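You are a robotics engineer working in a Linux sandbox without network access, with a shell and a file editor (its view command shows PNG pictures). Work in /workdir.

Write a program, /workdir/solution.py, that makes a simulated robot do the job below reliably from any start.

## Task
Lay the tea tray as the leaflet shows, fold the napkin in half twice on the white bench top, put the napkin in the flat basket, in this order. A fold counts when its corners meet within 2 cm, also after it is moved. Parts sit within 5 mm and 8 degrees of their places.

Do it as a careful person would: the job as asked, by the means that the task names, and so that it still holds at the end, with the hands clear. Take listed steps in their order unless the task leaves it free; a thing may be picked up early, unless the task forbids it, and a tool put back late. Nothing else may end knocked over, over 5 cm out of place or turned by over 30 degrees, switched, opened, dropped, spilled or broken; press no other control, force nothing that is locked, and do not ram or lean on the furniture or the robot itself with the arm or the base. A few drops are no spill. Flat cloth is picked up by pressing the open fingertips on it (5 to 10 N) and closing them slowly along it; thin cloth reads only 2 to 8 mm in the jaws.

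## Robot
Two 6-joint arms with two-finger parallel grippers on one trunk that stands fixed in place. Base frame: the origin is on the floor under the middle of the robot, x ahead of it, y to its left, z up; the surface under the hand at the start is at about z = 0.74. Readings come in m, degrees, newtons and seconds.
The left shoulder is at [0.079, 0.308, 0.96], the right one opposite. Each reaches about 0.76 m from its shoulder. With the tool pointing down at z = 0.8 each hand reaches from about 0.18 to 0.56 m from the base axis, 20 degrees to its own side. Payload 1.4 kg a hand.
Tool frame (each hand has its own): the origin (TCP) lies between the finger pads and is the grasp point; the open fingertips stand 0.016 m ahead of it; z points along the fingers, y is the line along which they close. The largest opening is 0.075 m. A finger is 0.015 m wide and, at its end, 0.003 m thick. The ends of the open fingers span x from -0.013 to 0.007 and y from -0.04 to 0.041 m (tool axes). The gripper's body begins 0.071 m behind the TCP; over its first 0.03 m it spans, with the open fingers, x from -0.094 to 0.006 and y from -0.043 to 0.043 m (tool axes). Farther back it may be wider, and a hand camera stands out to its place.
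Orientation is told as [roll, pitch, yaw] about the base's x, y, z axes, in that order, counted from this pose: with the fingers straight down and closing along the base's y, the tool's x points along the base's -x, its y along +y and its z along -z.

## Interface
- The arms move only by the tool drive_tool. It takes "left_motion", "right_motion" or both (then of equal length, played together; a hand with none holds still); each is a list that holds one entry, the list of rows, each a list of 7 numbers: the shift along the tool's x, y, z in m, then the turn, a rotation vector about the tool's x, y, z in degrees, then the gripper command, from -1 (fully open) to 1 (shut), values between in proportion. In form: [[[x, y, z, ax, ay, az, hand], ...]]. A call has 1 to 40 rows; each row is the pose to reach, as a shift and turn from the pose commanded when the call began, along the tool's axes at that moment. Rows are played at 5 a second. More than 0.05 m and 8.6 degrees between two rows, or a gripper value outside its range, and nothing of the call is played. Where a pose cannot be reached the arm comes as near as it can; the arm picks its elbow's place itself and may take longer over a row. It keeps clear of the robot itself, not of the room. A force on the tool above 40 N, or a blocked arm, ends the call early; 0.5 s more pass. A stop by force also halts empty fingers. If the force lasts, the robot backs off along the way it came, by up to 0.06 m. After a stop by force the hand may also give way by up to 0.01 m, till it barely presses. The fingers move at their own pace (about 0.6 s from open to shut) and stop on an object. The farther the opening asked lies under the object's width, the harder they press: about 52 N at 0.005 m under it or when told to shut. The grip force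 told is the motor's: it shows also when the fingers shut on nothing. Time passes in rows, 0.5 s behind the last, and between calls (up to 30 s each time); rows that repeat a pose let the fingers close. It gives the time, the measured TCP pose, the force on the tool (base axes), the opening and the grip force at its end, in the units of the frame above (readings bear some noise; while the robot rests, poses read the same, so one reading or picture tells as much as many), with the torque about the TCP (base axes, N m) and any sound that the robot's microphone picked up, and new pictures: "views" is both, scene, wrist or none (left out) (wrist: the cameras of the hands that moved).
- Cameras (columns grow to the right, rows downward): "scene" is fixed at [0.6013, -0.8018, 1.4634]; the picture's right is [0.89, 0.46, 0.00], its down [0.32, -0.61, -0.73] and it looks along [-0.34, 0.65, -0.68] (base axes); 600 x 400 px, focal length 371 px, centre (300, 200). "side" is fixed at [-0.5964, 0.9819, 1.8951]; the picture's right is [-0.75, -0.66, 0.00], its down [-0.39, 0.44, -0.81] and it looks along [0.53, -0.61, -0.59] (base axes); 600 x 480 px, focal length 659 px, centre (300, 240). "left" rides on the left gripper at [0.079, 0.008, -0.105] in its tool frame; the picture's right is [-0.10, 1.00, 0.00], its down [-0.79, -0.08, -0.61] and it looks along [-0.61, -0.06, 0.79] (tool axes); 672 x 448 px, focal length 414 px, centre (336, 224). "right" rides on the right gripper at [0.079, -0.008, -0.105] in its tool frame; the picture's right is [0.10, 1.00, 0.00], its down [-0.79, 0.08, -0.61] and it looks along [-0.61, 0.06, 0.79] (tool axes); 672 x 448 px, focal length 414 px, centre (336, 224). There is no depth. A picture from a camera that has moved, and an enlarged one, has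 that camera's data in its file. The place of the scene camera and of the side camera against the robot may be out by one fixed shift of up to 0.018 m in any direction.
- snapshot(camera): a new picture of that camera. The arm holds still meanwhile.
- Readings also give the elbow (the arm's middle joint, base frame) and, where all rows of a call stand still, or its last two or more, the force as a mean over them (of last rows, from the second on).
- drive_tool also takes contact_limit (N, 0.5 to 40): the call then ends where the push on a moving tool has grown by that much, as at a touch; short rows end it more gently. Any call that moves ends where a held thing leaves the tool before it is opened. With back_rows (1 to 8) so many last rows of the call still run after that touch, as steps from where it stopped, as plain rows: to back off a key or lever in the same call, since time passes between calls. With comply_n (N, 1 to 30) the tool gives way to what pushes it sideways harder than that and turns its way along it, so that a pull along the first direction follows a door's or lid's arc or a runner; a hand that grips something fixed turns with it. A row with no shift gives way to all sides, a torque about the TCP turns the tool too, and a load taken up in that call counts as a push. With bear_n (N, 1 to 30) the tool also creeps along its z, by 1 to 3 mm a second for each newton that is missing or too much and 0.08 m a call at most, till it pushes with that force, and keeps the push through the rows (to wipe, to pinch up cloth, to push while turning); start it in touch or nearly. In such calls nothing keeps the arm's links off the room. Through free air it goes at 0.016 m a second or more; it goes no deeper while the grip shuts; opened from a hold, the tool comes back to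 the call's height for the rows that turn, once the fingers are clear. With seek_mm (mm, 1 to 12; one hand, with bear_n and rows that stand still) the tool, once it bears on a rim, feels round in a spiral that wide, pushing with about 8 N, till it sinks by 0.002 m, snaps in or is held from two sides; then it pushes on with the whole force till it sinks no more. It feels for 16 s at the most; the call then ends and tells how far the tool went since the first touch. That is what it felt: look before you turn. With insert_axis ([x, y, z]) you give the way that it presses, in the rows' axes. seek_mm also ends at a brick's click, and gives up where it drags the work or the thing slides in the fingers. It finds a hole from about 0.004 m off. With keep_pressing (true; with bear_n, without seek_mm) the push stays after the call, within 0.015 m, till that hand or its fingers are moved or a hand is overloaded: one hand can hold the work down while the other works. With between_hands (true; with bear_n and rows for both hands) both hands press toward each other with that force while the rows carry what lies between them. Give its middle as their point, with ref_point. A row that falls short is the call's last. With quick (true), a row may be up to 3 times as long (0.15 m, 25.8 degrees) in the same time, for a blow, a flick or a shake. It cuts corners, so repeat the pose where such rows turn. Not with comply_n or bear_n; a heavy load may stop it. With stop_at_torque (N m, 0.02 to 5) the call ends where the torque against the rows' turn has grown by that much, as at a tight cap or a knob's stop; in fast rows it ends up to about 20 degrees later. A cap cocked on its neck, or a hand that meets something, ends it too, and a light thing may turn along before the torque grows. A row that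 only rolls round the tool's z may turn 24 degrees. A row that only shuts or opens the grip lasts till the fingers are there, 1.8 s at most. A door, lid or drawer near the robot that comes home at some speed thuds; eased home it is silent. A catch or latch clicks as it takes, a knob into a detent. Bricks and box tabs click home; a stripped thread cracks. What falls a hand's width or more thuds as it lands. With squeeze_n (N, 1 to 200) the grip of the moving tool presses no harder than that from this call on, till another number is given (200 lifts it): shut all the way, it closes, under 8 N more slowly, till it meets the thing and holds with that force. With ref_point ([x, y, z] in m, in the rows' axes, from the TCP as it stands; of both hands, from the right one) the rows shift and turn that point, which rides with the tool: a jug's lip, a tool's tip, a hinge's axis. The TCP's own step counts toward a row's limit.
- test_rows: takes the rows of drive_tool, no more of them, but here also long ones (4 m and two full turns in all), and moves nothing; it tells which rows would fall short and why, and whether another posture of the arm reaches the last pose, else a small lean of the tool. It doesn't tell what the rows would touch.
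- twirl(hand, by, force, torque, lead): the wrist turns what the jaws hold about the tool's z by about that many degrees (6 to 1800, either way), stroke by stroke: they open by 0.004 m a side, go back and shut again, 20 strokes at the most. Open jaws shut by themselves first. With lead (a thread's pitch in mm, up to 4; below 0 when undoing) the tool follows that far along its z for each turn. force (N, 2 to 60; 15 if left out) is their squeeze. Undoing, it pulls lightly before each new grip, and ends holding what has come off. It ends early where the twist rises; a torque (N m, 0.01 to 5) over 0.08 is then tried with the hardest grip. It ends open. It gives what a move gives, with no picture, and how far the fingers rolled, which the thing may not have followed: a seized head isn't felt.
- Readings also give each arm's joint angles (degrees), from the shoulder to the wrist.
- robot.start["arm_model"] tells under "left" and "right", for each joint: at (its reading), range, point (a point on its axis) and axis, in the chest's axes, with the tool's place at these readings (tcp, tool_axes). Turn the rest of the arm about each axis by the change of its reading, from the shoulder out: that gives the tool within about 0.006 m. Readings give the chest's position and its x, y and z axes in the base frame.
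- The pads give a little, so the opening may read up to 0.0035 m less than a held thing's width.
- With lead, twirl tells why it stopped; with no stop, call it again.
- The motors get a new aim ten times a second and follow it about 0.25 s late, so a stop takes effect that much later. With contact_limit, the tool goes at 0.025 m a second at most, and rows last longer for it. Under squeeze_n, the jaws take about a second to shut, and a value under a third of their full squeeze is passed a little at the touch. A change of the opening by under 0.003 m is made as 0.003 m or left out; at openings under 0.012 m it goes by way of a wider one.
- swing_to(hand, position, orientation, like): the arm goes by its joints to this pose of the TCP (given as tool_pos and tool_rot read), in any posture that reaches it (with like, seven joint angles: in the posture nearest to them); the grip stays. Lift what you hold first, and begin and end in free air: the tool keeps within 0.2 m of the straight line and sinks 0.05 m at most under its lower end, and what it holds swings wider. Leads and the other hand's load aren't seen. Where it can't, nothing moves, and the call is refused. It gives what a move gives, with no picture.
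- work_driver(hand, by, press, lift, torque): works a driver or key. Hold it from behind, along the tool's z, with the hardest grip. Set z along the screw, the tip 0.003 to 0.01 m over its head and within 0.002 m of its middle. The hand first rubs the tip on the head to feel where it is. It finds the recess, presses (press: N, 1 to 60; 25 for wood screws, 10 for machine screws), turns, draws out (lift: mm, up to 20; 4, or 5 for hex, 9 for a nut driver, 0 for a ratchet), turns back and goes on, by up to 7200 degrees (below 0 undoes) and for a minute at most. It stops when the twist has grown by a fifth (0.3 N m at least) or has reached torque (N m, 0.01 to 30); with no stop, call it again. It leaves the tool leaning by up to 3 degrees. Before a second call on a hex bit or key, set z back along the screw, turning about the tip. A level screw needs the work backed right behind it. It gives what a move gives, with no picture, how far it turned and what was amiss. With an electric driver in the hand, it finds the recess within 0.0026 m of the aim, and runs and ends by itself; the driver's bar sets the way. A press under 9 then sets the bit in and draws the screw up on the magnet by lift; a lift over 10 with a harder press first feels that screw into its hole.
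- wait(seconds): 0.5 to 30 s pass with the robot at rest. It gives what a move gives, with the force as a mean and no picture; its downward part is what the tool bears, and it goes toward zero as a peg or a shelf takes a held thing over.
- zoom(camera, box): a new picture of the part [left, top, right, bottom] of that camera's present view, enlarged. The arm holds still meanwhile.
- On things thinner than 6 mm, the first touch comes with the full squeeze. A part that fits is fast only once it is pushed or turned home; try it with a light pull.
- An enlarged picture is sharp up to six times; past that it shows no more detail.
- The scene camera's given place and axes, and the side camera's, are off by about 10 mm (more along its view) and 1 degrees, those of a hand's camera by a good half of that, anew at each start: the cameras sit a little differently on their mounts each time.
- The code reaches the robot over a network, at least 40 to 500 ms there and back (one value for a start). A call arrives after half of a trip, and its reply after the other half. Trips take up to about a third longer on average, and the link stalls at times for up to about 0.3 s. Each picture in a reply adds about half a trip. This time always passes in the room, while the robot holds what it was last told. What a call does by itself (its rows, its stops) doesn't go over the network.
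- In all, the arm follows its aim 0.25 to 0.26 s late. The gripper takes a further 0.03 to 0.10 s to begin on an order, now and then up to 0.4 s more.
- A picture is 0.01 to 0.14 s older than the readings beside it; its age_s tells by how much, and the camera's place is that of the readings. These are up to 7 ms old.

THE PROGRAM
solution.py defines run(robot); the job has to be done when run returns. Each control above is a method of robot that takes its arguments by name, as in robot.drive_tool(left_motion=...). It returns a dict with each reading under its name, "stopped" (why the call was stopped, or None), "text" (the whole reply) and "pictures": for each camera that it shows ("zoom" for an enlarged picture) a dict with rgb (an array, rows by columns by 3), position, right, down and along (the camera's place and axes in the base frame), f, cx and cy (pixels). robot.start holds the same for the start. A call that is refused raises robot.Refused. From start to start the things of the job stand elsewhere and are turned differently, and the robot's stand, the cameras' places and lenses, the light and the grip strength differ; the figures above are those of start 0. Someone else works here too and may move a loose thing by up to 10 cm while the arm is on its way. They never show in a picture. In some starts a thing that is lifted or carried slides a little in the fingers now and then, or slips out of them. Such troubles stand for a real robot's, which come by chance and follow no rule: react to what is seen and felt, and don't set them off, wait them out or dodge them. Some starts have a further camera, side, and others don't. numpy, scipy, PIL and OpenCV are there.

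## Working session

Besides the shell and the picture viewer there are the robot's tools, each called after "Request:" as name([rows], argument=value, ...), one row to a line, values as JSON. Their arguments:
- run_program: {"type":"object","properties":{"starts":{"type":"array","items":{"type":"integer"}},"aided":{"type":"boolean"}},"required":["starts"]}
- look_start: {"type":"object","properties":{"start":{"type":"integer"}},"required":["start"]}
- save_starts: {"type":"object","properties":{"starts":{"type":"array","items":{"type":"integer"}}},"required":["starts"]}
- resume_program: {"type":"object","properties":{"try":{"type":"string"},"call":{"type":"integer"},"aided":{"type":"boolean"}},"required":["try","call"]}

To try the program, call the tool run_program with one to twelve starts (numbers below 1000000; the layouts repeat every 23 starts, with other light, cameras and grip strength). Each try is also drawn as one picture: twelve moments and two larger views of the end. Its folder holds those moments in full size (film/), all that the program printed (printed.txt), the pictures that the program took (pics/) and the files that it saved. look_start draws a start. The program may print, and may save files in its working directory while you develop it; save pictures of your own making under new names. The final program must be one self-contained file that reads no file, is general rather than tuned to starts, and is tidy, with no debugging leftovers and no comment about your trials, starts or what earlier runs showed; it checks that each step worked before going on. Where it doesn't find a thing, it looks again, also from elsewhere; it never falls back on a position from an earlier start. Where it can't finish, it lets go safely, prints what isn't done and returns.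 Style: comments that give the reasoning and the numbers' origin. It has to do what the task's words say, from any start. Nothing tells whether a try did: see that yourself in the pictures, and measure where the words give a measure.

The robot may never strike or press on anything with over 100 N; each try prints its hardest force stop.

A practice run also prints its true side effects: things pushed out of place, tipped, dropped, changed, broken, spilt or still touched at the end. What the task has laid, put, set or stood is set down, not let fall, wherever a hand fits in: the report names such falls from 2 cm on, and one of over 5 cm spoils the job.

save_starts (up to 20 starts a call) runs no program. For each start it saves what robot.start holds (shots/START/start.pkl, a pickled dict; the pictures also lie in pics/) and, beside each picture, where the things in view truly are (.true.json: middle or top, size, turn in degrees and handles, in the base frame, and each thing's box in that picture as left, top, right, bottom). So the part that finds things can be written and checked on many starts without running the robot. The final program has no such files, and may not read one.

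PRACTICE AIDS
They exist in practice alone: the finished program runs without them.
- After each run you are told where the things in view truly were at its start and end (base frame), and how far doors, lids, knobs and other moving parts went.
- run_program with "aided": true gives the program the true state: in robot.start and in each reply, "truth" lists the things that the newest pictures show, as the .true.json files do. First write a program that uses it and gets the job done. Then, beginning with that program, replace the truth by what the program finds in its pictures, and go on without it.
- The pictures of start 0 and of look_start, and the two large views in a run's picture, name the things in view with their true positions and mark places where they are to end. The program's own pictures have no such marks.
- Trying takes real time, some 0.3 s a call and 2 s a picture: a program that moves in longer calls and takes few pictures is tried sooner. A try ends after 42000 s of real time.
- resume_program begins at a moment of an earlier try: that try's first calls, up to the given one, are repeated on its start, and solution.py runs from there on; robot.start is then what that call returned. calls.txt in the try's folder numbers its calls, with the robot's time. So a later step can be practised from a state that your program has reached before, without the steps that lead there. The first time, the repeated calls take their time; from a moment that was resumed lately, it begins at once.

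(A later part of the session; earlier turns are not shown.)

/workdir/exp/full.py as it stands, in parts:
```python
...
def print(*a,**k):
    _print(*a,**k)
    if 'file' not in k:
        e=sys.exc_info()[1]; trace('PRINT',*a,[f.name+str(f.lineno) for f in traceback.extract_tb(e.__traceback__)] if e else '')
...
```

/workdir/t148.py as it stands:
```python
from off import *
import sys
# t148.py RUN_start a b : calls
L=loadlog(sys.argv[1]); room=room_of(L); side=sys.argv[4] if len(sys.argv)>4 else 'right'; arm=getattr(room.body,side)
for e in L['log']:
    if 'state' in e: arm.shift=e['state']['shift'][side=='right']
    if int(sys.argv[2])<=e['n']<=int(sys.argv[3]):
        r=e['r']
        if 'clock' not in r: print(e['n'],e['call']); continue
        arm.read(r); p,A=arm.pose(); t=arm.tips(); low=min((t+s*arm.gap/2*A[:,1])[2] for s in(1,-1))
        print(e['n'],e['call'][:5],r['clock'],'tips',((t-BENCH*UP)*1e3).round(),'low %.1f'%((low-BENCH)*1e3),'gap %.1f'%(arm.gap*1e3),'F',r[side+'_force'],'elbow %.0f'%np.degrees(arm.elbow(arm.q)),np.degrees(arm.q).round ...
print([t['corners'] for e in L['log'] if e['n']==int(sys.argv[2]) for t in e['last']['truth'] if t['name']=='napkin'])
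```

Request:
run_program(starts=[209,210,211,230,236,239,242,245,247,248,250,251], aided=true)

```text
start 209: the program ran to its end; ended at 251 s after 116 calls; force stops 0; side effects: none; picture: runs/052_start209/film.png
truly, at the start (base frame, m): tea tray middle [0.367, 0.387, 0.748], turned -87.0 degrees; clay teapot middle [0.578, 0.322, 0.773], turned 0.0 degrees; tea tin middle [0.76, 0.353, 0.774], turned -31.0 degrees; small cup middle [0.649, 0.528, 0.768], turned -75.0 degrees; small cup middle [0.676, -0.341, 0.768], turned -127.0 degrees; small cup middle [0.637, -0.237, 0.768], turned 156.0 degrees; tea strainer middle [0.546, -0.172, 0.758], turned -99.0 degrees; teapot lid middle [0.554, -0.351, 0.753], turned -85.0 degrees; napkin middle [0.452, 0.05, 0.74], its own corners [[0.287, 0.199, 0.742], [0.303, -0.103, 0.741], [0.607, -0.093, 0.741], [0.591, 0.209, 0.741]], 100% lying open; white bench top top [0.578, 0.05, 0.74], turned -90.0 degrees; napkin basket top [0.354, -0.275, 0.744], turned -99.0 degrees; flat basket middle [0.354, -0.275, 0.754], turned -99.0 degrees
truly, at the end (base frame, m): tea tray middle [0.367, 0.387, 0.748], turned -87.0 degrees; clay teapot middle [0.578, 0.322, 0.773], turned 0.0 degrees; tea tin middle [0.76, 0.353, 0.774], turned -31.0 degrees; small cup middle [0.649, 0.528, 0.768], turned -75.0 degrees; small cup middle [0.676, -0.341, 0.768], turned -127.0 degrees; small cup middle [0.637, -0.237, 0.768], turned 156.0 degrees; tea strainer middle [0.546, -0.172, 0.758], turned -99.0 degrees; teapot lid middle [0.554, -0.351, 0.753], turned -85.0 degrees; napkin middle [0.43, 0.014, 0.742], its own corners [[0.431, 0.187, 0.741], [0.555, -0.089, 0.741], [0.559, -0.09, 0.742], [0.423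, 0.179, 0.742]], 54% lying open; white bench top top [0.578, 0.05, 0.74], turned -90.0 degrees; napkin basket top [0.354, -0.275, 0.744], turned -99.0 degrees; flat basket middle [0.354, -0.275, 0.754], turned -99.0 degrees

start 210: the program ran to its end; ended at 248 s after 129 calls; force stops 0; side effects: none; picture: runs/052_start210/film.png
truly, at the start (base frame, m): tea tray middle [0.308, 0.285, 0.748], turned -87.0 degrees; clay teapot middle [0.518, 0.174, 0.773], turned -8.0 degrees; tea tin middle [0.483, 0.429, 0.774], turned -46.0 degrees; small cup middle [0.51, 0.334, 0.768], turned 88.0 degrees; small cup middle [0.603, -0.551, 0.768], turned 37.0 degrees; small cup middle [0.594, -0.178, 0.768], turned -115.0 degrees; tea strainer middle [0.605, -0.001, 0.758], turned 159.0 degrees; teapot lid middle [0.538, -0.457, 0.753], turned -6.0 degrees; napkin middle [0.384, -0.051, 0.74], its own corners [[0.229, 0.108, 0.742], [0.226, -0.195, 0.741], [0.53, -0.203, 0.741], [0.532, 0.099, 0.741]], 100% lying open; white bench top top [0.528, -0.05, 0.74], turned -90.0 degrees; napkin basket top [0.35, -0.37, 0.744], turned 13.0 degrees; flat basket middle [0.35, -0.37, 0.754], turned 13.0 degrees
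truly, at the end (base frame, m): tea tray middle [0.308, 0.285, 0.748], turned -87.0 degrees; clay teapot middle [0.518, 0.174, 0.773], turned -8.0 degrees; tea tin middle [0.483, 0.429, 0.774], turned -46.0 degrees; small cup middle [0.51, 0.334, 0.768], turned 88.0 degrees; small cup middle [0.603, -0.551, 0.768], turned 37.0 degrees; small cup middle [0.594, -0.178, 0.768], turned -115.0 degrees; tea strainer middle [0.605, -0.001, 0.759], turned 159.0 degrees; teapot lid middle [0.538, -0.457, 0.753], turned -6.0 degrees; napkin middle [0.422, -0.08, 0.742], its own corners [[0.372, 0.085, 0.741], [0.571, -0.142, 0.741], [0.575, -0.143, 0.742], [0.368, 0.076, 0.742]], 54% lying open; white bench top top [0.528, -0.05, 0.74], turned -90.0 degrees; napkin basket top [0.35, -0.37, 0.744], turned 13.0 degrees; flat basket middle [0.35, -0.37, 0.754], turned 13.0 degrees

start 211: the program ran to its end; ended at 252 s after 138 calls; force stops 0; side effects: none; picture: runs/052_start211/film.png
truly, at the start (base frame, m): tea tray middle [0.308, 0.239, 0.748], turned -96.0 degrees; clay teapot middle [0.558, 0.137, 0.773], turned 1.0 degrees; tea tin middle [0.499, 0.364, 0.774], turned 23.0 degrees; small cup middle [0.711, 0.19, 0.768], turned 68.0 degrees; small cup middle [0.548, -0.423, 0.768], turned 117.0 degrees; small cup middle [0.612, -0.179, 0.768], turned 153.0 degrees; tea strainer middle [0.612, -0.335, 0.758], turned 175.0 degrees; teapot lid middle [0.451, -0.333, 0.753], turned -99.0 degrees; napkin middle [0.329, -0.088, 0.74], its own corners [[0.172, 0.069, 0.742], [0.173, -0.234, 0.741], [0.476, -0.239, 0.741], [0.476, 0.064, 0.741]], 100% lying open; white bench top top [0.528, -0.1, 0.74], turned -90.0 degrees; napkin basket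 top [0.29, -0.39, 0.744], turned -91.0 degrees; flat basket middle [0.29, -0.39, 0.754], turned -91.0 degrees
truly, at the end (base frame, m): tea tray middle [0.308, 0.239, 0.748], turned -96.0 degrees; clay teapot middle [0.558, 0.137, 0.773], turned 1.0 degrees; tea tin middle [0.499, 0.364, 0.774], turned 23.0 degrees; small cup middle [0.711, 0.19, 0.768], turned 68.0 degrees; small cup middle [0.548, -0.423, 0.768], turned 117.0 degrees; small cup middle [0.612, -0.179, 0.768], turned 153.0 degrees; tea strainer middle [0.612, -0.335, 0.758], turned 175.0 degrees; teapot lid middle [0.451, -0.333, 0.753], turned -99.0 degrees; napkin middle [0.425, -0.094, 0.742], its own corners [[0.412, 0.078, 0.741], [0.562, -0.183, 0.741], [0.563, -0.181, 0.741], [0.394, 0.068, 0.741]], 53% lying open; white bench top top [0.528, -0.1, 0.74], turned -90.0 degrees; napkin basket top [0.29, -0.39, 0.744], turned -91.0 degrees; flat basket middle [0.29, -0.39, 0.754], turned -91.0 degrees

start 230: the program ran to its end; ended at 207 s after 113 calls; force stops 0; side effects: tea napkin is still touched; picture: runs/052_start230/film.png
truly, at the start (base frame, m): tea tray middle [0.309, 0.223, 0.748], turned -93.0 degrees; clay teapot middle [0.52, 0.067, 0.773], turned 4.0 degrees; tea tin middle [0.429, 0.404, 0.774], turned 87.0 degrees; small cup middle [0.576, 0.263, 0.768], turned -158.0 degrees; small cup middle [0.442, -0.382, 0.768], turned 43.0 degrees; small cup middle [0.611, -0.466, 0.768], turned 127.0 degrees; tea strainer middle [0.559, -0.351, 0.758], turned 93.0 degrees; teapot lid middle [0.441, -0.494, 0.753], turned -67.0 degrees; napkin middle [0.384, -0.151, 0.74], its own corners [[0.229, 0.008, 0.742], [0.226, -0.295, 0.741], [0.53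, -0.303, 0.741], [0.532, -0.001, 0.741]], 100% lying open; white bench top top [0.528, -0.15, 0.74], turned -90.0 degrees; napkin basket top [0.283, -0.45, 0.744], turned -91.0 degrees; flat basket middle [0.283, -0.45, 0.754], turned -91.0 degrees
truly, at the end (base frame, m): tea tray middle [0.309, 0.223, 0.748], turned -93.0 degrees; clay teapot middle [0.52, 0.067, 0.773], turned 4.0 degrees; tea tin middle [0.429, 0.404, 0.774], turned 87.0 degrees; small cup middle [0.576, 0.263, 0.768], turned -158.0 degrees; small cup middle [0.442, -0.382, 0.768], turned 43.0 degrees; small cup middle [0.611, -0.466, 0.768], turned 127.0 degrees; tea strainer middle [0.559, -0.351, 0.758], turned 93.0 degrees; teapot lid middle [0.441, -0.494, 0.753], turned -67.0 degrees; napkin middle [0.4, -0.172, 0.755], its own corners [[0.44, -0.001, 0.753], [0.488, -0.297, 0.741], [0.493, -0.301, 0.742], [0.43, -0.013, 0.76]], 43% lying open; white bench top top [0.528, -0.15, 0.74], turned -90.0 degrees; napkin basket top [0.283, -0.45, 0.744], turned -91.0 degrees; flat basket middle [0.283, -0.45, 0.754], turned -91.0 degrees; leaflet middle [0.743, -0.137, 0.873], turned -89.0 degrees

start 236: the program ran to its end; ended at 298 s after 156 calls; force stops 0; side effects: none; picture: runs/052_start236/film.png
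truly, at the start (base frame, m): tea tray middle [0.322, 0.469, 0.748], turned 88.0 degrees; clay teapot middle [0.544, 0.408, 0.773], turned -46.0 degrees; tea tin middle [0.484, 0.541, 0.774], turned 74.0 degrees; small cup middle [0.596, 0.263, 0.768], turned 142.0 degrees; small cup middle [0.618, -0.144, 0.768], turned 171.0 degrees; small cup middle [0.461, -0.381, 0.768], turned -163.0 degrees; tea strainer middle [0.554, -0.413, 0.758], turned 175.0 degrees; teapot lid middle [0.592, 0.013, 0.753], turned 14.0 degrees; napkin middle [0.362, 0.1, 0.74], its own corners [[0.218, 0.269, 0.742], [0.195, -0.032, 0.741], [0.497, -0.062, 0.741], [0.52, 0.239, 0.741]], 100% lying open; white bench top top [0.528, 0.1, 0.74], turned -90.0 degrees; napkin basket top [0.355, -0.203, 0.744], turned -102.0 degrees; flat basket middle [0.355, -0.203, 0.754], turned -102.0 degrees
truly, at the end (base frame, m): tea tray middle [0.322, 0.469, 0.748], turned 88.0 degrees; clay teapot middle [0.544, 0.408, 0.773], turned -46.0 degrees; tea tin middle [0.484, 0.541, 0.774], turned 74.0 degrees; small cup middle [0.596, 0.263, 0.768], turned 142.0 degrees; small cup middle [0.618, -0.144, 0.768], turned 171.0 degrees; small cup middle [0.461, -0.381, 0.768], turned -163.0 degrees; tea strainer middle [0.554, -0.413, 0.758], turned 175.0 degrees; teapot lid middle [0.592, 0.013, 0.753], turned 14.0 degrees; napkin middle [0.427, 0.055, 0.742], its own corners [[0.411, 0.227, 0.741], [0.566, -0.033, 0.741], [0.566, -0.031, 0.741], [0.392, 0.215, 0.741]], 54% lying open; white bench top top [0.528, 0.1, 0.74], turned -90.0 degrees; napkin basket top [0.355, -0.203, 0.744], turned -102.0 degrees; flat basket middle [0.355, -0.203, 0.754], turned -102.0 degrees; leaflet middle [0.757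, 0.158, 0.873], turned -87.0 degrees

start 239: the program ran to its end; ended at 211 s after 113 calls; force stops 0; side effects: none; picture: runs/052_start239/film.png
truly, at the start (base frame, m): tea tray middle [0.347, 0.134, 0.748], turned -180.0 degrees; clay teapot middle [0.567, 0.177, 0.773], turned 82.0 degrees; tea tin middle [0.476, 0.33, 0.774], turned -168.0 degrees; small cup middle [0.585, 0.003, 0.768], turned -136.0 degrees; small cup middle [0.543, -0.553, 0.768], turned 179.0 degrees; small cup middle [0.573, -0.633, 0.768], turned -79.0 degrees; tea strainer middle [0.587, -0.145, 0.758], turned 49.0 degrees; teapot lid middle [0.605, -0.311, 0.753], turned -73.0 degrees; napkin middle [0.384, -0.151, 0.74], its own corners [[0.229, 0.008, 0.742], [0.226, -0.295, 0.741], [0.53, -0.303, 0.741], [0.532, -0.001, 0.741]], 100% lying open; white bench top top [0.528, -0.15, 0.74], turned -90.0 degrees; napkin basket top [0.306, -0.435, 0.744], turned -92.0 degrees; flat basket middle [0.306, -0.435, 0.754], turned -92.0 degrees
truly, at the end (base frame, m): tea tray middle [0.347, 0.134, 0.748], turned -180.0 degrees; clay teapot middle [0.567, 0.177, 0.773], turned 82.0 degrees; tea tin middle [0.476, 0.33, 0.774], turned -168.0 degrees; small cup middle [0.585, 0.003, 0.768], turned -136.0 degrees; small cup middle [0.543, -0.553, 0.768], turned 179.0 degrees; small cup middle [0.573, -0.633, 0.768], turned -79.0 degrees; tea strainer middle [0.587, -0.145, 0.758], turned 49.0 degrees; teapot lid middle [0.605, -0.311, 0.753], turned -73.0 degrees; napkin middle [0.392, -0.145, 0.742], its own corners [[0.436, 0.022, 0.741], [0.486, -0.277, 0.741], [0.489, -0.279, 0.742], [0.427, 0.016, 0.742]], 53% lying open; white bench top top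 [0.528, -0.15, 0.74], turned -90.0 degrees; napkin basket top [0.306, -0.435, 0.744], turned -92.0 degrees; flat basket middle [0.306, -0.435, 0.754], turned -92.0 degrees

start 242: the program ran to its end; ended at 246 s after 116 calls; force stops 0; side effects: tea napkin is still touched; picture: runs/052_start242/film.png
truly, at the start (base frame, m): tea tray middle [0.365, 0.238, 0.748], turned -81.0 degrees; clay teapot middle [0.57, 0.172, 0.773], turned 180.0 degrees; tea tin middle [0.597, 0.432, 0.774], turned -125.0 degrees; small cup middle [0.55, 0.331, 0.768], turned -114.0 degrees; small cup middle [0.576, -0.349, 0.768], turned -113.0 degrees; small cup middle [0.656, -0.444, 0.768], turned 93.0 degrees; tea strainer middle [0.517, -0.475, 0.758], turned -150.0 degrees; teapot lid middle [0.565, -0.259, 0.753], turned 2.0 degrees; napkin middle [0.369, -0.112, 0.74], its own corners [[0.206, 0.038, 0.742], [0.219, -0.264, 0.741], [0.523, -0.256, 0.741], [0.509, 0.046, 0.741]], 100% lying open; white bench top top [0.528, -0.1, 0.74], turned -90.0 degrees; napkin basket top [0.294, -0.393, 0.744], turned -85.0 degrees; flat basket middle [0.294, -0.393, 0.754], turned -85.0 degrees
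truly, at the end (base frame, m): tea tray middle [0.365, 0.238, 0.748], turned -81.0 degrees; clay teapot middle [0.57, 0.172, 0.773], turned 180.0 degrees; tea tin middle [0.597, 0.432, 0.774], turned -125.0 degrees; small cup middle [0.55, 0.331, 0.768], turned -114.0 degrees; small cup middle [0.576, -0.349, 0.768], turned -113.0 degrees; small cup middle [0.656, -0.444, 0.768], turned 93.0 degrees; tea strainer middle [0.517, -0.475, 0.758], turned -150.0 degrees; teapot lid middle [0.565, -0.259, 0.753], turned 2.0 degrees; napkin middle [0.419, -0.074, 0.758], its own corners [[0.447, 0.096, 0.768], [0.522, -0.188, 0.741], [0.526, -0.19, 0.742], [0.442, 0.085, 0.773]], 44% lying open; white bench top top [0.528, -0.1, 0.74], turned -90.0 degrees; napkin basket top [0.294, -0.393, 0.744], turned -85.0 degrees; flat basket middle [0.294, -0.393, 0.754], turned -85.0 degrees; leaflet middle [0.768, -0.122, 0.873], turned -90.0 degrees

start 245: the program ran to its end; ended at 214 s after 117 calls; force stops 0; side effects: none; picture: runs/052_start245/film.png
truly, at the start (base frame, m): tea tray middle [0.349, 0.373, 0.748], turned -93.0 degrees; clay teapot middle [0.548, 0.276, 0.773], turned -7.0 degrees; tea tin middle [0.653, 0.472, 0.774], turned 126.0 degrees; small cup middle [0.346, 0.564, 0.768], turned 90.0 degrees; small cup middle [0.549, -0.23, 0.768], turned -78.0 degrees; small cup middle [0.615, -0.383, 0.768], turned 76.0 degrees; tea strainer middle [0.5, -0.408, 0.758], turned 124.0 degrees; teapot lid middle [0.671, -0.177, 0.753], turned -76.0 degrees; napkin middle [0.48, 0.044, 0.74], its own corners [[0.323, 0.2, 0.742], [0.324, -0.102, 0.741], [0.628, -0.106, 0.741], [0.627, 0.195, 0.741]], 100% lying open; white bench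 top top [0.578, 0.05, 0.74], turned -90.0 degrees; napkin basket top [0.351, -0.223, 0.744], turned -84.0 degrees; flat basket middle [0.351, -0.223, 0.754], turned -84.0 degrees
truly, at the end (base frame, m): tea tray middle [0.349, 0.373, 0.748], turned -93.0 degrees; clay teapot middle [0.548, 0.276, 0.773], turned -7.0 degrees; tea tin middle [0.653, 0.472, 0.774], turned 126.0 degrees; small cup middle [0.346, 0.564, 0.768], turned 90.0 degrees; small cup middle [0.549, -0.23, 0.768], turned -78.0 degrees; small cup middle [0.615, -0.383, 0.768], turned 76.0 degrees; tea strainer middle [0.5, -0.408, 0.758], turned 124.0 degrees; teapot lid middle [0.671, -0.177, 0.753], turned -76.0 degrees; napkin middle [0.468, -0.008, 0.742], its own corners [[0.467, 0.165, 0.741], [0.593, -0.11, 0.741], [0.598, -0.112, 0.742], [0.461, 0.156, 0.742]], 54% lying open; white bench top top [0.578, 0.05, 0.74], turned -90.0 degrees; napkin basket top [0.351, -0.223, 0.744], turned -84.0 degrees; flat basket middle [0.351, -0.223, 0.754], turned -84.0 degrees; leaflet middle [0.764, 0.103, 0.873], turned -96.0 degrees

start 247: the program ran to its end; ended at 202 s after 117 calls; force stops 0; side effects: none; picture: runs/052_start247/film.png
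truly, at the start (base frame, m): tea tray middle [0.338, 0.159, 0.748], turned -89.0 degrees; clay teapot middle [0.54, 0.09, 0.773], turned -6.0 degrees; tea tin middle [0.569, 0.233, 0.774], turned 167.0 degrees; small cup middle [0.62, 0.362, 0.768], turned -169.0 degrees; small cup middle [0.561, -0.378, 0.768], turned 162.0 degrees; small cup middle [0.576, -0.536, 0.768], turned -111.0 degrees; tea strainer middle [0.627, -0.142, 0.758], turned 85.0 degrees; teapot lid middle [0.714, -0.371, 0.753], turned 5.0 degrees; napkin middle [0.385, -0.148, 0.74], its own corners [[0.231, 0.011, 0.742], [0.226, -0.291, 0.741], [0.53, -0.301, 0.741], [0.534, 0.001, 0.741]], 100% lying open; white bench top top [0.578, -0.15, 0.74], turned -90.0 degrees; napkin basket top [0.359, -0.46, 0.744], turned -91.0 degrees; flat basket middle [0.359, -0.46, 0.754], turned -91.0 degrees
truly, at the end (base frame, m): tea tray middle [0.338, 0.159, 0.748], turned -89.0 degrees; clay teapot middle [0.54, 0.09, 0.773], turned -6.0 degrees; tea tin middle [0.569, 0.233, 0.774], turned 167.0 degrees; small cup middle [0.62, 0.362, 0.768], turned -169.0 degrees; small cup middle [0.561, -0.378, 0.768], turned 162.0 degrees; small cup middle [0.576, -0.536, 0.768], turned -111.0 degrees; tea strainer middle [0.627, -0.142, 0.758], turned 85.0 degrees; teapot lid middle [0.714, -0.371, 0.753], turned 5.0 degrees; napkin middle [0.392, -0.165, 0.742], its own corners [[0.438, 0.001, 0.741], [0.485, -0.298, 0.741], [0.489, -0.299, 0.742], [0.43, -0.004, 0.742]], 54% lying open; white bench top top [0.578, -0.15, 0.74], turned -90.0 degrees; napkin basket top [0.359, -0.46, 0.744], turned -91.0 degrees; flat basket middle [0.359, -0.46, 0.754], turned -91.0 degrees

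start 248: the program ran to its end; ended at 208 s after 113 calls; force stops 0; side effects: none; picture: runs/052_start248/film.png
truly, at the start (base frame, m): tea tray middle [0.351, 0.151, 0.748], turned -85.0 degrees; clay teapot middle [0.588, 0.19, 0.773], turned -22.0 degrees; tea tin middle [0.364, 0.338, 0.774], turned 1.0 degrees; small cup middle [0.659, 0.342, 0.768], turned -49.0 degrees; small cup middle [0.577, -0.377, 0.768], turned -33.0 degrees; small cup middle [0.677, -0.415, 0.768], turned 177.0 degrees; tea strainer middle [0.572, -0.48, 0.758], turned 71.0 degrees; teapot lid middle [0.723, -0.571, 0.753], turned -3.0 degrees; napkin middle [0.416, -0.159, 0.74], its own corners [[0.255, -0.007, 0.742], [0.264, -0.309, 0.741], [0.568, -0.305, 0.741], [0.558, -0.003, 0.741]], 100% lying open; white bench top top [0.578, -0.15, 0.74], turned -90.0 degrees; napkin basket top [0.38, -0.426, 0.744], turned -98.0 degrees; flat basket middle [0.38, -0.426, 0.754], turned -98.0 degrees
truly, at the end (base frame, m): tea tray middle [0.351, 0.151, 0.748], turned -85.0 degrees; clay teapot middle [0.588, 0.19, 0.773], turned -22.0 degrees; tea tin middle [0.364, 0.338, 0.774], turned 1.0 degrees; small cup middle [0.659, 0.342, 0.768], turned -49.0 degrees; small cup middle [0.577, -0.377, 0.768], turned -33.0 degrees; small cup middle [0.677, -0.415, 0.768], turned 177.0 degrees; tea strainer middle [0.572, -0.48, 0.758], turned 71.0 degrees; teapot lid middle [0.723, -0.571, 0.753], turned -3.0 degrees; napkin middle [0.413, -0.138, 0.742], its own corners [[0.46, 0.027, 0.741], [0.505, -0.272, 0.741], [0.508, -0.274, 0.742], [0.452, 0.023, 0.742]], 54% lying open; white bench top top [0.578, -0.15, 0.74], turned -90.0 degrees; napkin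 basket top [0.38, -0.426, 0.744], turned -98.0 degrees; flat basket middle [0.38, -0.426, 0.754], turned -98.0 degrees

start 250: the program ran to its end; ended at 228 s after 113 calls; force stops 0; side effects: tea napkin is still touched; picture: runs/052_start250/film.png
truly, at the start (base frame, m): tea tray middle [0.319, 0.146, 0.748], turned -95.0 degrees; clay teapot middle [0.534, 0.163, 0.773], turned 176.0 degrees; tea tin middle [0.436, 0.324, 0.774], turned -13.0 degrees; small cup middle [0.615, 0.332, 0.768], turned -129.0 degrees; small cup middle [0.578, -0.316, 0.768], turned 22.0 degrees; small cup middle [0.478, -0.533, 0.768], turned 161.0 degrees; tea strainer middle [0.479, -0.415, 0.758], turned -75.0 degrees; teapot lid middle [0.579, -0.586, 0.753], turned -72.0 degrees; napkin middle [0.457, -0.143, 0.74], its own corners [[0.295, 0.008, 0.742], [0.306, -0.293, 0.741], [0.608, -0.289, 0.741], [0.599, 0.012, 0.741]], 100% lying open; white bench top top [0.528, -0.15, 0.74], turned -90.0 degrees; napkin basket top [0.32, -0.442, 0.744], turned -91.0 degrees; flat basket middle [0.32, -0.442, 0.754], turned -91.0 degrees
truly, at the end (base frame, m): tea tray middle [0.319, 0.146, 0.748], turned -95.0 degrees; clay teapot middle [0.534, 0.163, 0.773], turned 176.0 degrees; tea tin middle [0.436, 0.324, 0.774], turned -13.0 degrees; small cup middle [0.615, 0.332, 0.768], turned -129.0 degrees; small cup middle [0.578, -0.316, 0.768], turned 22.0 degrees; small cup middle [0.478, -0.533, 0.768], turned 161.0 degrees; tea strainer middle [0.479, -0.415, 0.758], turned -75.0 degrees; teapot lid middle [0.579, -0.586, 0.753], turned -72.0 degrees; napkin middle [0.417, -0.15, 0.757], its own corners [[0.456, 0.017, 0.77], [0.517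, -0.269, 0.741], [0.517, -0.267, 0.742], [0.445, 0.004, 0.785]], 43% lying open; white bench top top [0.528, -0.15, 0.74], turned -90.0 degrees; napkin basket top [0.32, -0.442, 0.744], turned -91.0 degrees; leaflet middle [0.739, -0.093, 0.873], turned -89.0 degrees; flat basket middle [0.32, -0.442, 0.754], turned -91.0 degrees

start 251: the program ran to its end; ended at 202 s after 111 calls; force stops 0; side effects: tea napkin is still touched; picture: runs/052_start251/film.png
truly, at the start (base frame, m): tea tray middle [0.368, 0.238, 0.748], turned -90.0 degrees; clay teapot middle [0.573, 0.18, 0.773], turned 1.0 degrees; tea tin middle [0.377, 0.45, 0.774], turned -75.0 degrees; small cup middle [0.547, 0.374, 0.768], turned 33.0 degrees; small cup middle [0.628, -0.204, 0.768], turned -59.0 degrees; small cup middle [0.593, -0.466, 0.768], turned -101.0 degrees; tea strainer middle [0.585, -0.317, 0.758], turned -25.0 degrees; teapot lid middle [0.368, -0.515, 0.753], turned -49.0 degrees; napkin middle [0.415, -0.046, 0.74], its own corners [[0.26, 0.112, 0.742], [0.257, -0.19, 0.741], [0.561, -0.198, 0.741], [0.563, 0.104, 0.741]], 100% lying open; white bench top top [0.578, -0.05, 0.74], turned -90.0 degrees; napkin basket top [0.366, -0.32, 0.744], turned -92.0 degrees; flat basket middle [0.366, -0.32, 0.754], turned -92.0 degrees
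truly, at the end (base frame, m): tea tray middle [0.368, 0.238, 0.748], turned -90.0 degrees; clay teapot middle [0.573, 0.18, 0.773], turned 1.0 degrees; tea tin middle [0.377, 0.45, 0.774], turned -75.0 degrees; small cup middle [0.547, 0.374, 0.768], turned 33.0 degrees; small cup middle [0.628, -0.204, 0.768], turned -59.0 degrees; small cup middle [0.593, -0.466, 0.768], turned -101.0 degrees; tea strainer middle [0.585, -0.317, 0.758], turned -25.0 degrees; teapot lid middle [0.368, -0.515, 0.753], turned -49.0 degrees; napkin middle [0.387, -0.055, 0.759], its own corners [[0.447, 0.105, 0.774], [0.463, -0.188, 0.741], [0.468, -0.189, 0.742], [0.441, 0.095, 0.78]], 44% lying open; white bench top top [0.578, -0.05, 0.74], turned -90.0 degrees; napkin basket top [0.366, -0.32, 0.744], turned -92.0 degrees; flat basket middle [0.366, -0.32, 0.754], turned -92.0 degrees; leaflet middle [0.754, 0.064, 0.873], turned -90.0 degrees
```

```bash
cd /workdir; cp -r src old/src_052; for f in runs/052_start*; do echo "== $f"; sed -n '/ strip /,$p' $f/trace.txt | grep -v CLOTH | python3 -c "
import sys
o=[]
for l in sys.stdin:
    w=l.split()
    if w[1] in('strip','fin','flattened'): c=[eval(x) for x in w[2:6]]; o.append(('\n' if w[1]=='strip' else '')+'%s d(%d,%d) z%d'%(w[1],c[2][0]-c[3][0],c[2][1]-c[3][1],c[2][2]))
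    else: o.append(' '.join(w[1:])[:70])
print(*o,sep=' | ')"; done
```

```text
== runs/052_start209

strip d(-3,2) z1 | edge -10 | slow 2.0 | fin d(-7,8) z34 | 
strip d(-4,10) z1 | edge -10 | slow 2.0 | fin d(-10,9) z33 | 
strip d(-4,10) z1 | flattened d(-4,10) z1 | edge -15 | slow 0.2 | TROUBLE the right hand has not got hold of the napkin
== runs/052_start210

strip d(-4,6) z1 | edge -12 | slow 1.9 | fin d(-8,6) z30 | 
strip d(-5,7) z1 | edge -10 | slow 2.0 | fin d(-9,6) z40 | 
strip d(-4,10) z1 | flattened d(-4,9) z1 | edge -9 | slow 0.0 | TROUBLE the right hand has not got hold of the napkin
== runs/052_start211

strip d(-4,4) z1 | edge -12 | slow 1.9 | fin d(-8,7) z31 | 
strip d(-4,9) z1 | edge -11 | slow 1.9 | fin d(-9,6) z41 | 
strip d(-4,10) z1 | flattened d(-4,10) z1 | edge -12 | slow 1.3 | STOP refused: row 1 steps farther than a row can; nothing moved [] | TROUBLE a hand was stopped at the napkin
== runs/052_start230

strip d(-13,-9) z1 | edge -9 | slow 2.0 | fin d(-10,2) z30 | 
strip d(-11,-1) z1 | edge -11 | slow 2.1 | fin d(-11,7) z33 | 
strip d(-10,6) z1 | flattened d(-10,6) z1 | edge -15 | slow 2.6 | fin d(-10,11) z13
== runs/052_start236

strip d(-5,2) z1 | edge -8 | slow 1.8 | fin d(-9,7) z42 | 
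strip d(-5,8) z1 | edge -11 | slow 1.8 | fin d(-10,9) z33 | 
strip d(-5,11) z1 | flattened d(-4,10) z1 | edge -17 | slow 3.6 | STOP refused: row 1 steps farther than a row can; nothing moved [] | TROUBLE a hand was stopped at the napkin
== runs/052_start239

strip d(-4,5) z1 | edge -10 | slow 1.8 | fin d(-8,8) z35 | 
strip d(-3,11) z1 | edge -10 | slow 1.8 | fin d(-9,7) z39 | 
strip d(-4,10) z1 | flattened d(-4,10) z1 | edge -14 | slow 0.0 | TROUBLE the right hand has not got hold of the napkin
== runs/052_start242

strip d(-4,6) z1 | edge -10 | slow 2.0 | fin d(-7,8) z36 | 
strip d(-4,10) z1 | edge -10 | slow 2.1 | fin d(-8,8) z44 | 
strip d(-5,12) z1 | flattened d(-5,12) z1 | edge -11 | slow 1.8 | fin d(-9,8) z28
== runs/052_start245

strip d(-5,4) z1 | edge -9 | slow 2.0 | fin d(-9,7) z34 | 
strip d(-4,8) z1 | edge -9 | slow 2.0 | fin d(-8,7) z36 | 
strip d(-5,9) z1 | flattened d(-5,9) z1 | edge -13 | slow 0.9 | STOP refused: row 1 steps farther than a row can; nothing moved [] | TROUBLE a hand was stopped at the napkin
== runs/052_start247

strip d(-2,6) z1 | edge -8 | slow 2.2 | fin d(-7,7) z31 | 
strip d(-3,9) z1 | edge -9 | slow 2.2 | fin d(-9,6) z37 | 
strip d(-4,9) z1 | flattened d(-4,9) z1 | edge -13 | slow 0.0 | TROUBLE the right hand has not got hold of the napkin
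== runs/052_start248

strip d(-3,4) z1 | edge -9 | slow 2.0 | fin d(-7,6) z39 | 
strip d(-3,8) z1 | edge -8 | slow 2.0 | fin d(-8,6) z37 | 
strip d(-2,9) z1 | flattened d(-3,9) z1 | edge -14 | slow 0.0 | TROUBLE the right hand has not got hold of the napkin
== runs/052_start250

strip d(-5,4) z1 | edge -9 | slow 2.0 | fin d(-9,7) z32 | 
strip d(-4,10) z1 | edge -10 | slow 2.0 | fin d(-10,9) z33 | 
strip d(-5,11) z1 | flattened d(-5,10) z1 | edge -17 | slow 4.1 | fin d(-10,14) z30
== runs/052_start251

strip d(-4,2) z1 | edge -12 | slow 2.0 | fin d(-7,4) z37 | 
strip d(-4,8) z1 | edge -12 | slow 2.0 | fin d(-8,7) z36 | 
strip d(-4,9) z1 | flattened d(-4,8) z1 | edge -17 | slow 2.0 | fin d(-8,6) z34
```

```bash
cd /workdir; for r in 049 050 052; do for s in 209 210 211 230 239 242 245 247 250; do grep -m1 " fin " runs/${r}_start$s/trace.txt | awk '{printf "%s ", $5}'; done; echo; done; python3 t148.py 052_start210 $(grep -m1 " edge " runs/052_start210/trace.txt | awk '{print $1, $1+12}')
```

```text
[3,154,31] [5,163,39] [9,158,34] [5,172,41] [4,159,36] [9,167,44] [6,159,36] [0,161,42] [-1,154,33] 
[5,156,34] [5,168,39] [16,174,82] [-2,145,32] [4,161,39] [8,167,44] [6,162,38] [1,161,40] [-2,153,31] 
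[1,155,34] [4,156,30] [3,156,31] [-1,147,30] [4,159,35] [6,160,36] [4,161,34] [0,155,31] [-2,153,32] 
49 snapshot
50 drive 119.3 tips [289. -17.  19.] low 9.3 gap 57.8 F [-3.9, -4.5, 2.0] elbow 123 [ 63  32 123  13 107 -65]  []
51 drive 120.3 tips [291. -19.  19.] low 8.8 gap 57.8 F [0.3, 2.9, -0.8] elbow 123 [ 63  32 123  13 108 -65]  []
52 drive 121.2 tips [289. -24.  17.] low 7.8 gap 57.8 F [1.7, 3.0, -2.7] elbow 123 [ 62  32 123  14 107 -65]  []
53 drive 122.1 tips [287. -21.  18.] low 8.7 gap 57.8 F [1.6, 3.5, -2.2] elbow 123 [ 63  31 123  14 107 -65]  []
54 drive 123.8 tips [289. -20.  13.] low 3.4 gap 57.8 F [-2.6, -1.3, 7.5] elbow 124 [ 63  32 124  11 107 -66]  []
55 drive 125.1 tips [288. -21.  16.] low 6.5 gap 57.8 F [-0.1, 0.1, -2.4] elbow 124 [ 63  32 124  12 107 -66]  []
56 drive 126.1 tips [289. -21.  17.] low 6.8 gap 57.8 F [0.4, -0.9, 2.0] elbow 124 [ 63  32 124  13 107 -65]  []
57 drive 127.0 tips [289. -20.  16.] low 6.1 gap 57.8 F [-1.2, -3.7, 2.0] elbow 124 [ 63  32 124  12 107 -65]  []
58 drive 127.9 tips [288. -20.  14.] low 4.4 gap 57.8 F [0.0, -2.9, 2.6] elbow 123 [ 63  32 123  13 107 -65]  []
59 drive 130.0 tips [285. -23.   5.] low 2.8 gap 12.0 F [-1.5, -1.5, 7.7] elbow 124 [ 63  34 124  11 107 -65]  []
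60 drive 131.1 tips [290. -22.   6.] low 5.4 gap 1.9 F [-1.8, -3.2, 5.9] elbow 124 [ 63  34 124  10 108 -65]  []
61 drive 132.4 tips [290. -22.   6.] low 5.6 gap 1.9 F [-1.7, -0.3, 4.0] elbow 124 [ 63  34 124  10 108 -65]  []
[[[0.386, 0.083, 0.741], [0.279, -0.021, 0.749], [0.468, -0.25, 0.742], [0.583, -0.151, 0.742]]]
```

```bash
cd /workdir; ls runs/052_start210 runs/051_start313 | head -30; ls runs | tail -3; grep -n "trace(\|probe(" src/*.py | cut -c1-200; sed -n 1,79p src/10_geometry.py
```

```text
runs/051_start313:
calls.txt
film
film.png
log.pkl
pics
printed.txt
solution.py
trace.txt

runs/052_start210:
calls.txt
film
film.png
log.pkl
pics
printed.txt
solution.py
trace.txt
052_start248
052_start250
052_start251
src/25_body.py:44:                trace('STOP', reply['stopped'], short)
src/45_parts.py:86:    def trace(self, view, reach, free):
src/45_parts.py:125:            points, found, normals, seen, sharp, scale = part.trace(view, share * reach, free)
src/47_leaflet.py:31:        trace('leaflet', best[0], best[1].place)
src/60_survey.py:67:            trace('LANDMARK', type(landmark).__name__, ((place - landmark.place) * 1e3).round(1), round(np.degrees(wrapped(yaw - landmark.yaw)), 1))
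src/60_survey.py:72:    trace('LANDMARK unseen')
src/60_survey.py:85:        trace('calibrate', arm.side, misfits.round(1))
src/70_tray.py:130:    trace('look', part.kind.name, round(seen.score, 2), ((seen.place - part.place) * 1e3).round(1))
src/70_tray.py:192:    trace('grip', part.kind.name, arm.gap, ((place - grip_place(part, axes)) * 1e3).round(1))
src/70_tray.py:232:    trace('load', round(seen.score, 2), ((seen.place - expected.place) * 1e3).round(1),
src/70_tray.py:262:        trace('host', round(seen.score, 2), ((seen.place - seat.host.place) * 1e3).round(1))
src/70_tray.py:268:            trace('ring', ((place - room.tray.ring(seat.ring)) * 1e3).round(1), '' if shown is not view else 'bare')
src/70_tray.py:272:    trace('ring unseen')
src/70_tray.py:304:    trace('before', ((carried(arm).place - place) * 1e3).round(1))
src/70_tray.py:309:    trace('down', ((carried(arm).place - place) * 1e3).round(1), arm.force)
src/70_tray.py:341:        trace('CHECK', part.kind.name, round(seen.score, 2))
src/70_tray.py:352:    trace('CHECK', part.kind.name, round(seen.score, 2), ((seen.place - goal) * 1e3).round(1), round(lean, 1), round(askew, 1))
src/70_tray.py:419:    trace('hook', lean, (arm.tips() - pinch.tips) * 1e3, arm.force, np.degrees(arm.q[2]))
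src/70_tray.py:421:    trace('drawn', (arm.tips() - arm.pinch.tips) * 1e3, arm.force)
src/70_tray.py:469:            trace('HOP', part.kind.name, hop.arm.side, final, round(hop.cost, 1), hop.spot.place.round(3),
src/70_tray.py:500:    trace('FINAL')
src/80_napkin.py:129:    trace('CLOTH', np.round(room.cloth.size, 3), room.cloth.middle, round(np.degrees(room.napkin.way)), round(room.cloth.sure.mean(), 2))
src/82_pinch.py:158:        trace('slow', *[round(pinch.arm.gap * 1e3, 1) for pinch in pinches])
src/82_pinch.py:252:    trace('edge', round((edge - pinch.tips) @ inward * 1e3))
src/85_folds.py:34:    trace('SHEET', best.origin, round(np.degrees(best.way)), round(least, 1))
src/85_folds.py:90:    probe('flat', line, half)
src/85_folds.py:96:    probe('pinched', line)
src/85_folds.py:104:    probe('laid', strip)
src/85_folds.py:174:    probe('slid', goal)
src/85_folds.py:184:        probe('slide', strip)
src/85_folds.py:200:    corner = probe('corner', strip, corner, 2)
src/85_folds.py:229:    probe('fin', strip)
src/85_folds.py:240:    probe('hang', strip)
src/85_folds.py:279:    probe('strip', strip)
src/85_folds.py:285:    probe('over', spot)
src/85_folds.py:287:    probe('drawn', spot)
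src/85_folds.py:289:    probe('apex', spot)
src/85_folds.py:300:    lower = probe('lower', spot, lower, 0)
src/85_folds.py:304:    probe('down', spot)
src/85_folds.py:309:    probe('low', spot)
src/85_folds.py:395:    probe('packet', packet, crease)
src/85_folds.py:401:    probe('gripped', packet)
src/85_folds.py:406:    probe('entry', basket_sheet(room))
src/85_folds.py:409:    probe('in', basket_sheet(room))
src/85_folds.py:434:            trace('tuck', round(np.degrees(slant)), round(along), round(np.degrees(stages[0][0].lean)))
src/85_folds.py:444:        trace('no tuck')
src/85_folds.py:464:            probe('corners', room.napkin, (signs, corner, top))
import re
from collections import namedtuple
from contextlib import suppress
from copy import copy
from functools import cache, cached_property, lru_cache, partial
from itertools import accumulate, chain, islice, product

import cv2
import numpy as np
from scipy.ndimage import maximum_filter1d
from scipy.optimize import least_squares
from scipy.spatial import cKDTree
from scipy.spatial.distance import cdist
from scipy.spatial.transform import Rotation

BENCH = 0.74
UP = np.array([0.0, 0.0, 1.0])
FINGERS_DOWN = np.diag([-1.0, 1.0, -1.0])
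rad = np.radians


class Trouble(Exception):
    """A step did not work; the caller may look again and retry."""


def turn(vector):
    """Rotation matrix of a rotation vector."""
    return cv2.Rodrigues(np.asarray(vector, float))[0]


def turn_of(matrix):
    """Rotation vector of a rotation matrix."""
    return cv2.Rodrigues(np.asarray(matrix, float))[0].ravel()


def cross(a, b):
    """The cross product; numpy's own is slow on short vectors."""
    return a[..., [1, 2, 0]] * b[..., [2, 0, 1]] - a[..., [2, 0, 1]] * b[..., [1, 2, 0]]


def about_z(angle):
    return turn([0.0, 0.0, angle])


def hand_axes(yaw, tilt):
    """Tool axes with level jaws, the fingers leaning by tilt toward the compass direction yaw."""
    return about_z(yaw) @ turn([0.0, -tilt, 0.0]) @ FINGERS_DOWN


def wrapped(angle):
    return (angle + np.pi) % (2 * np.pi) - np.pi


def heading(vector):
    return np.arctan2(vector[1], vector[0])


def flat(angle):
    return np.array([np.cos(angle), np.sin(angle), 0.0])


def unit(vector):
    return vector / np.linalg.norm(vector, axis=-1, keepdims=True)


def at_height(point, z):
    return np.array([point[0], point[1], z])


def apart(a, b):
    """Distance of two points as seen from above."""
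    return float(np.hypot(a[0] - b[0], a[1] - b[1]))


def squared_up(matrix):
    u, _, v = np.linalg.svd(matrix)
    return u @ v
```

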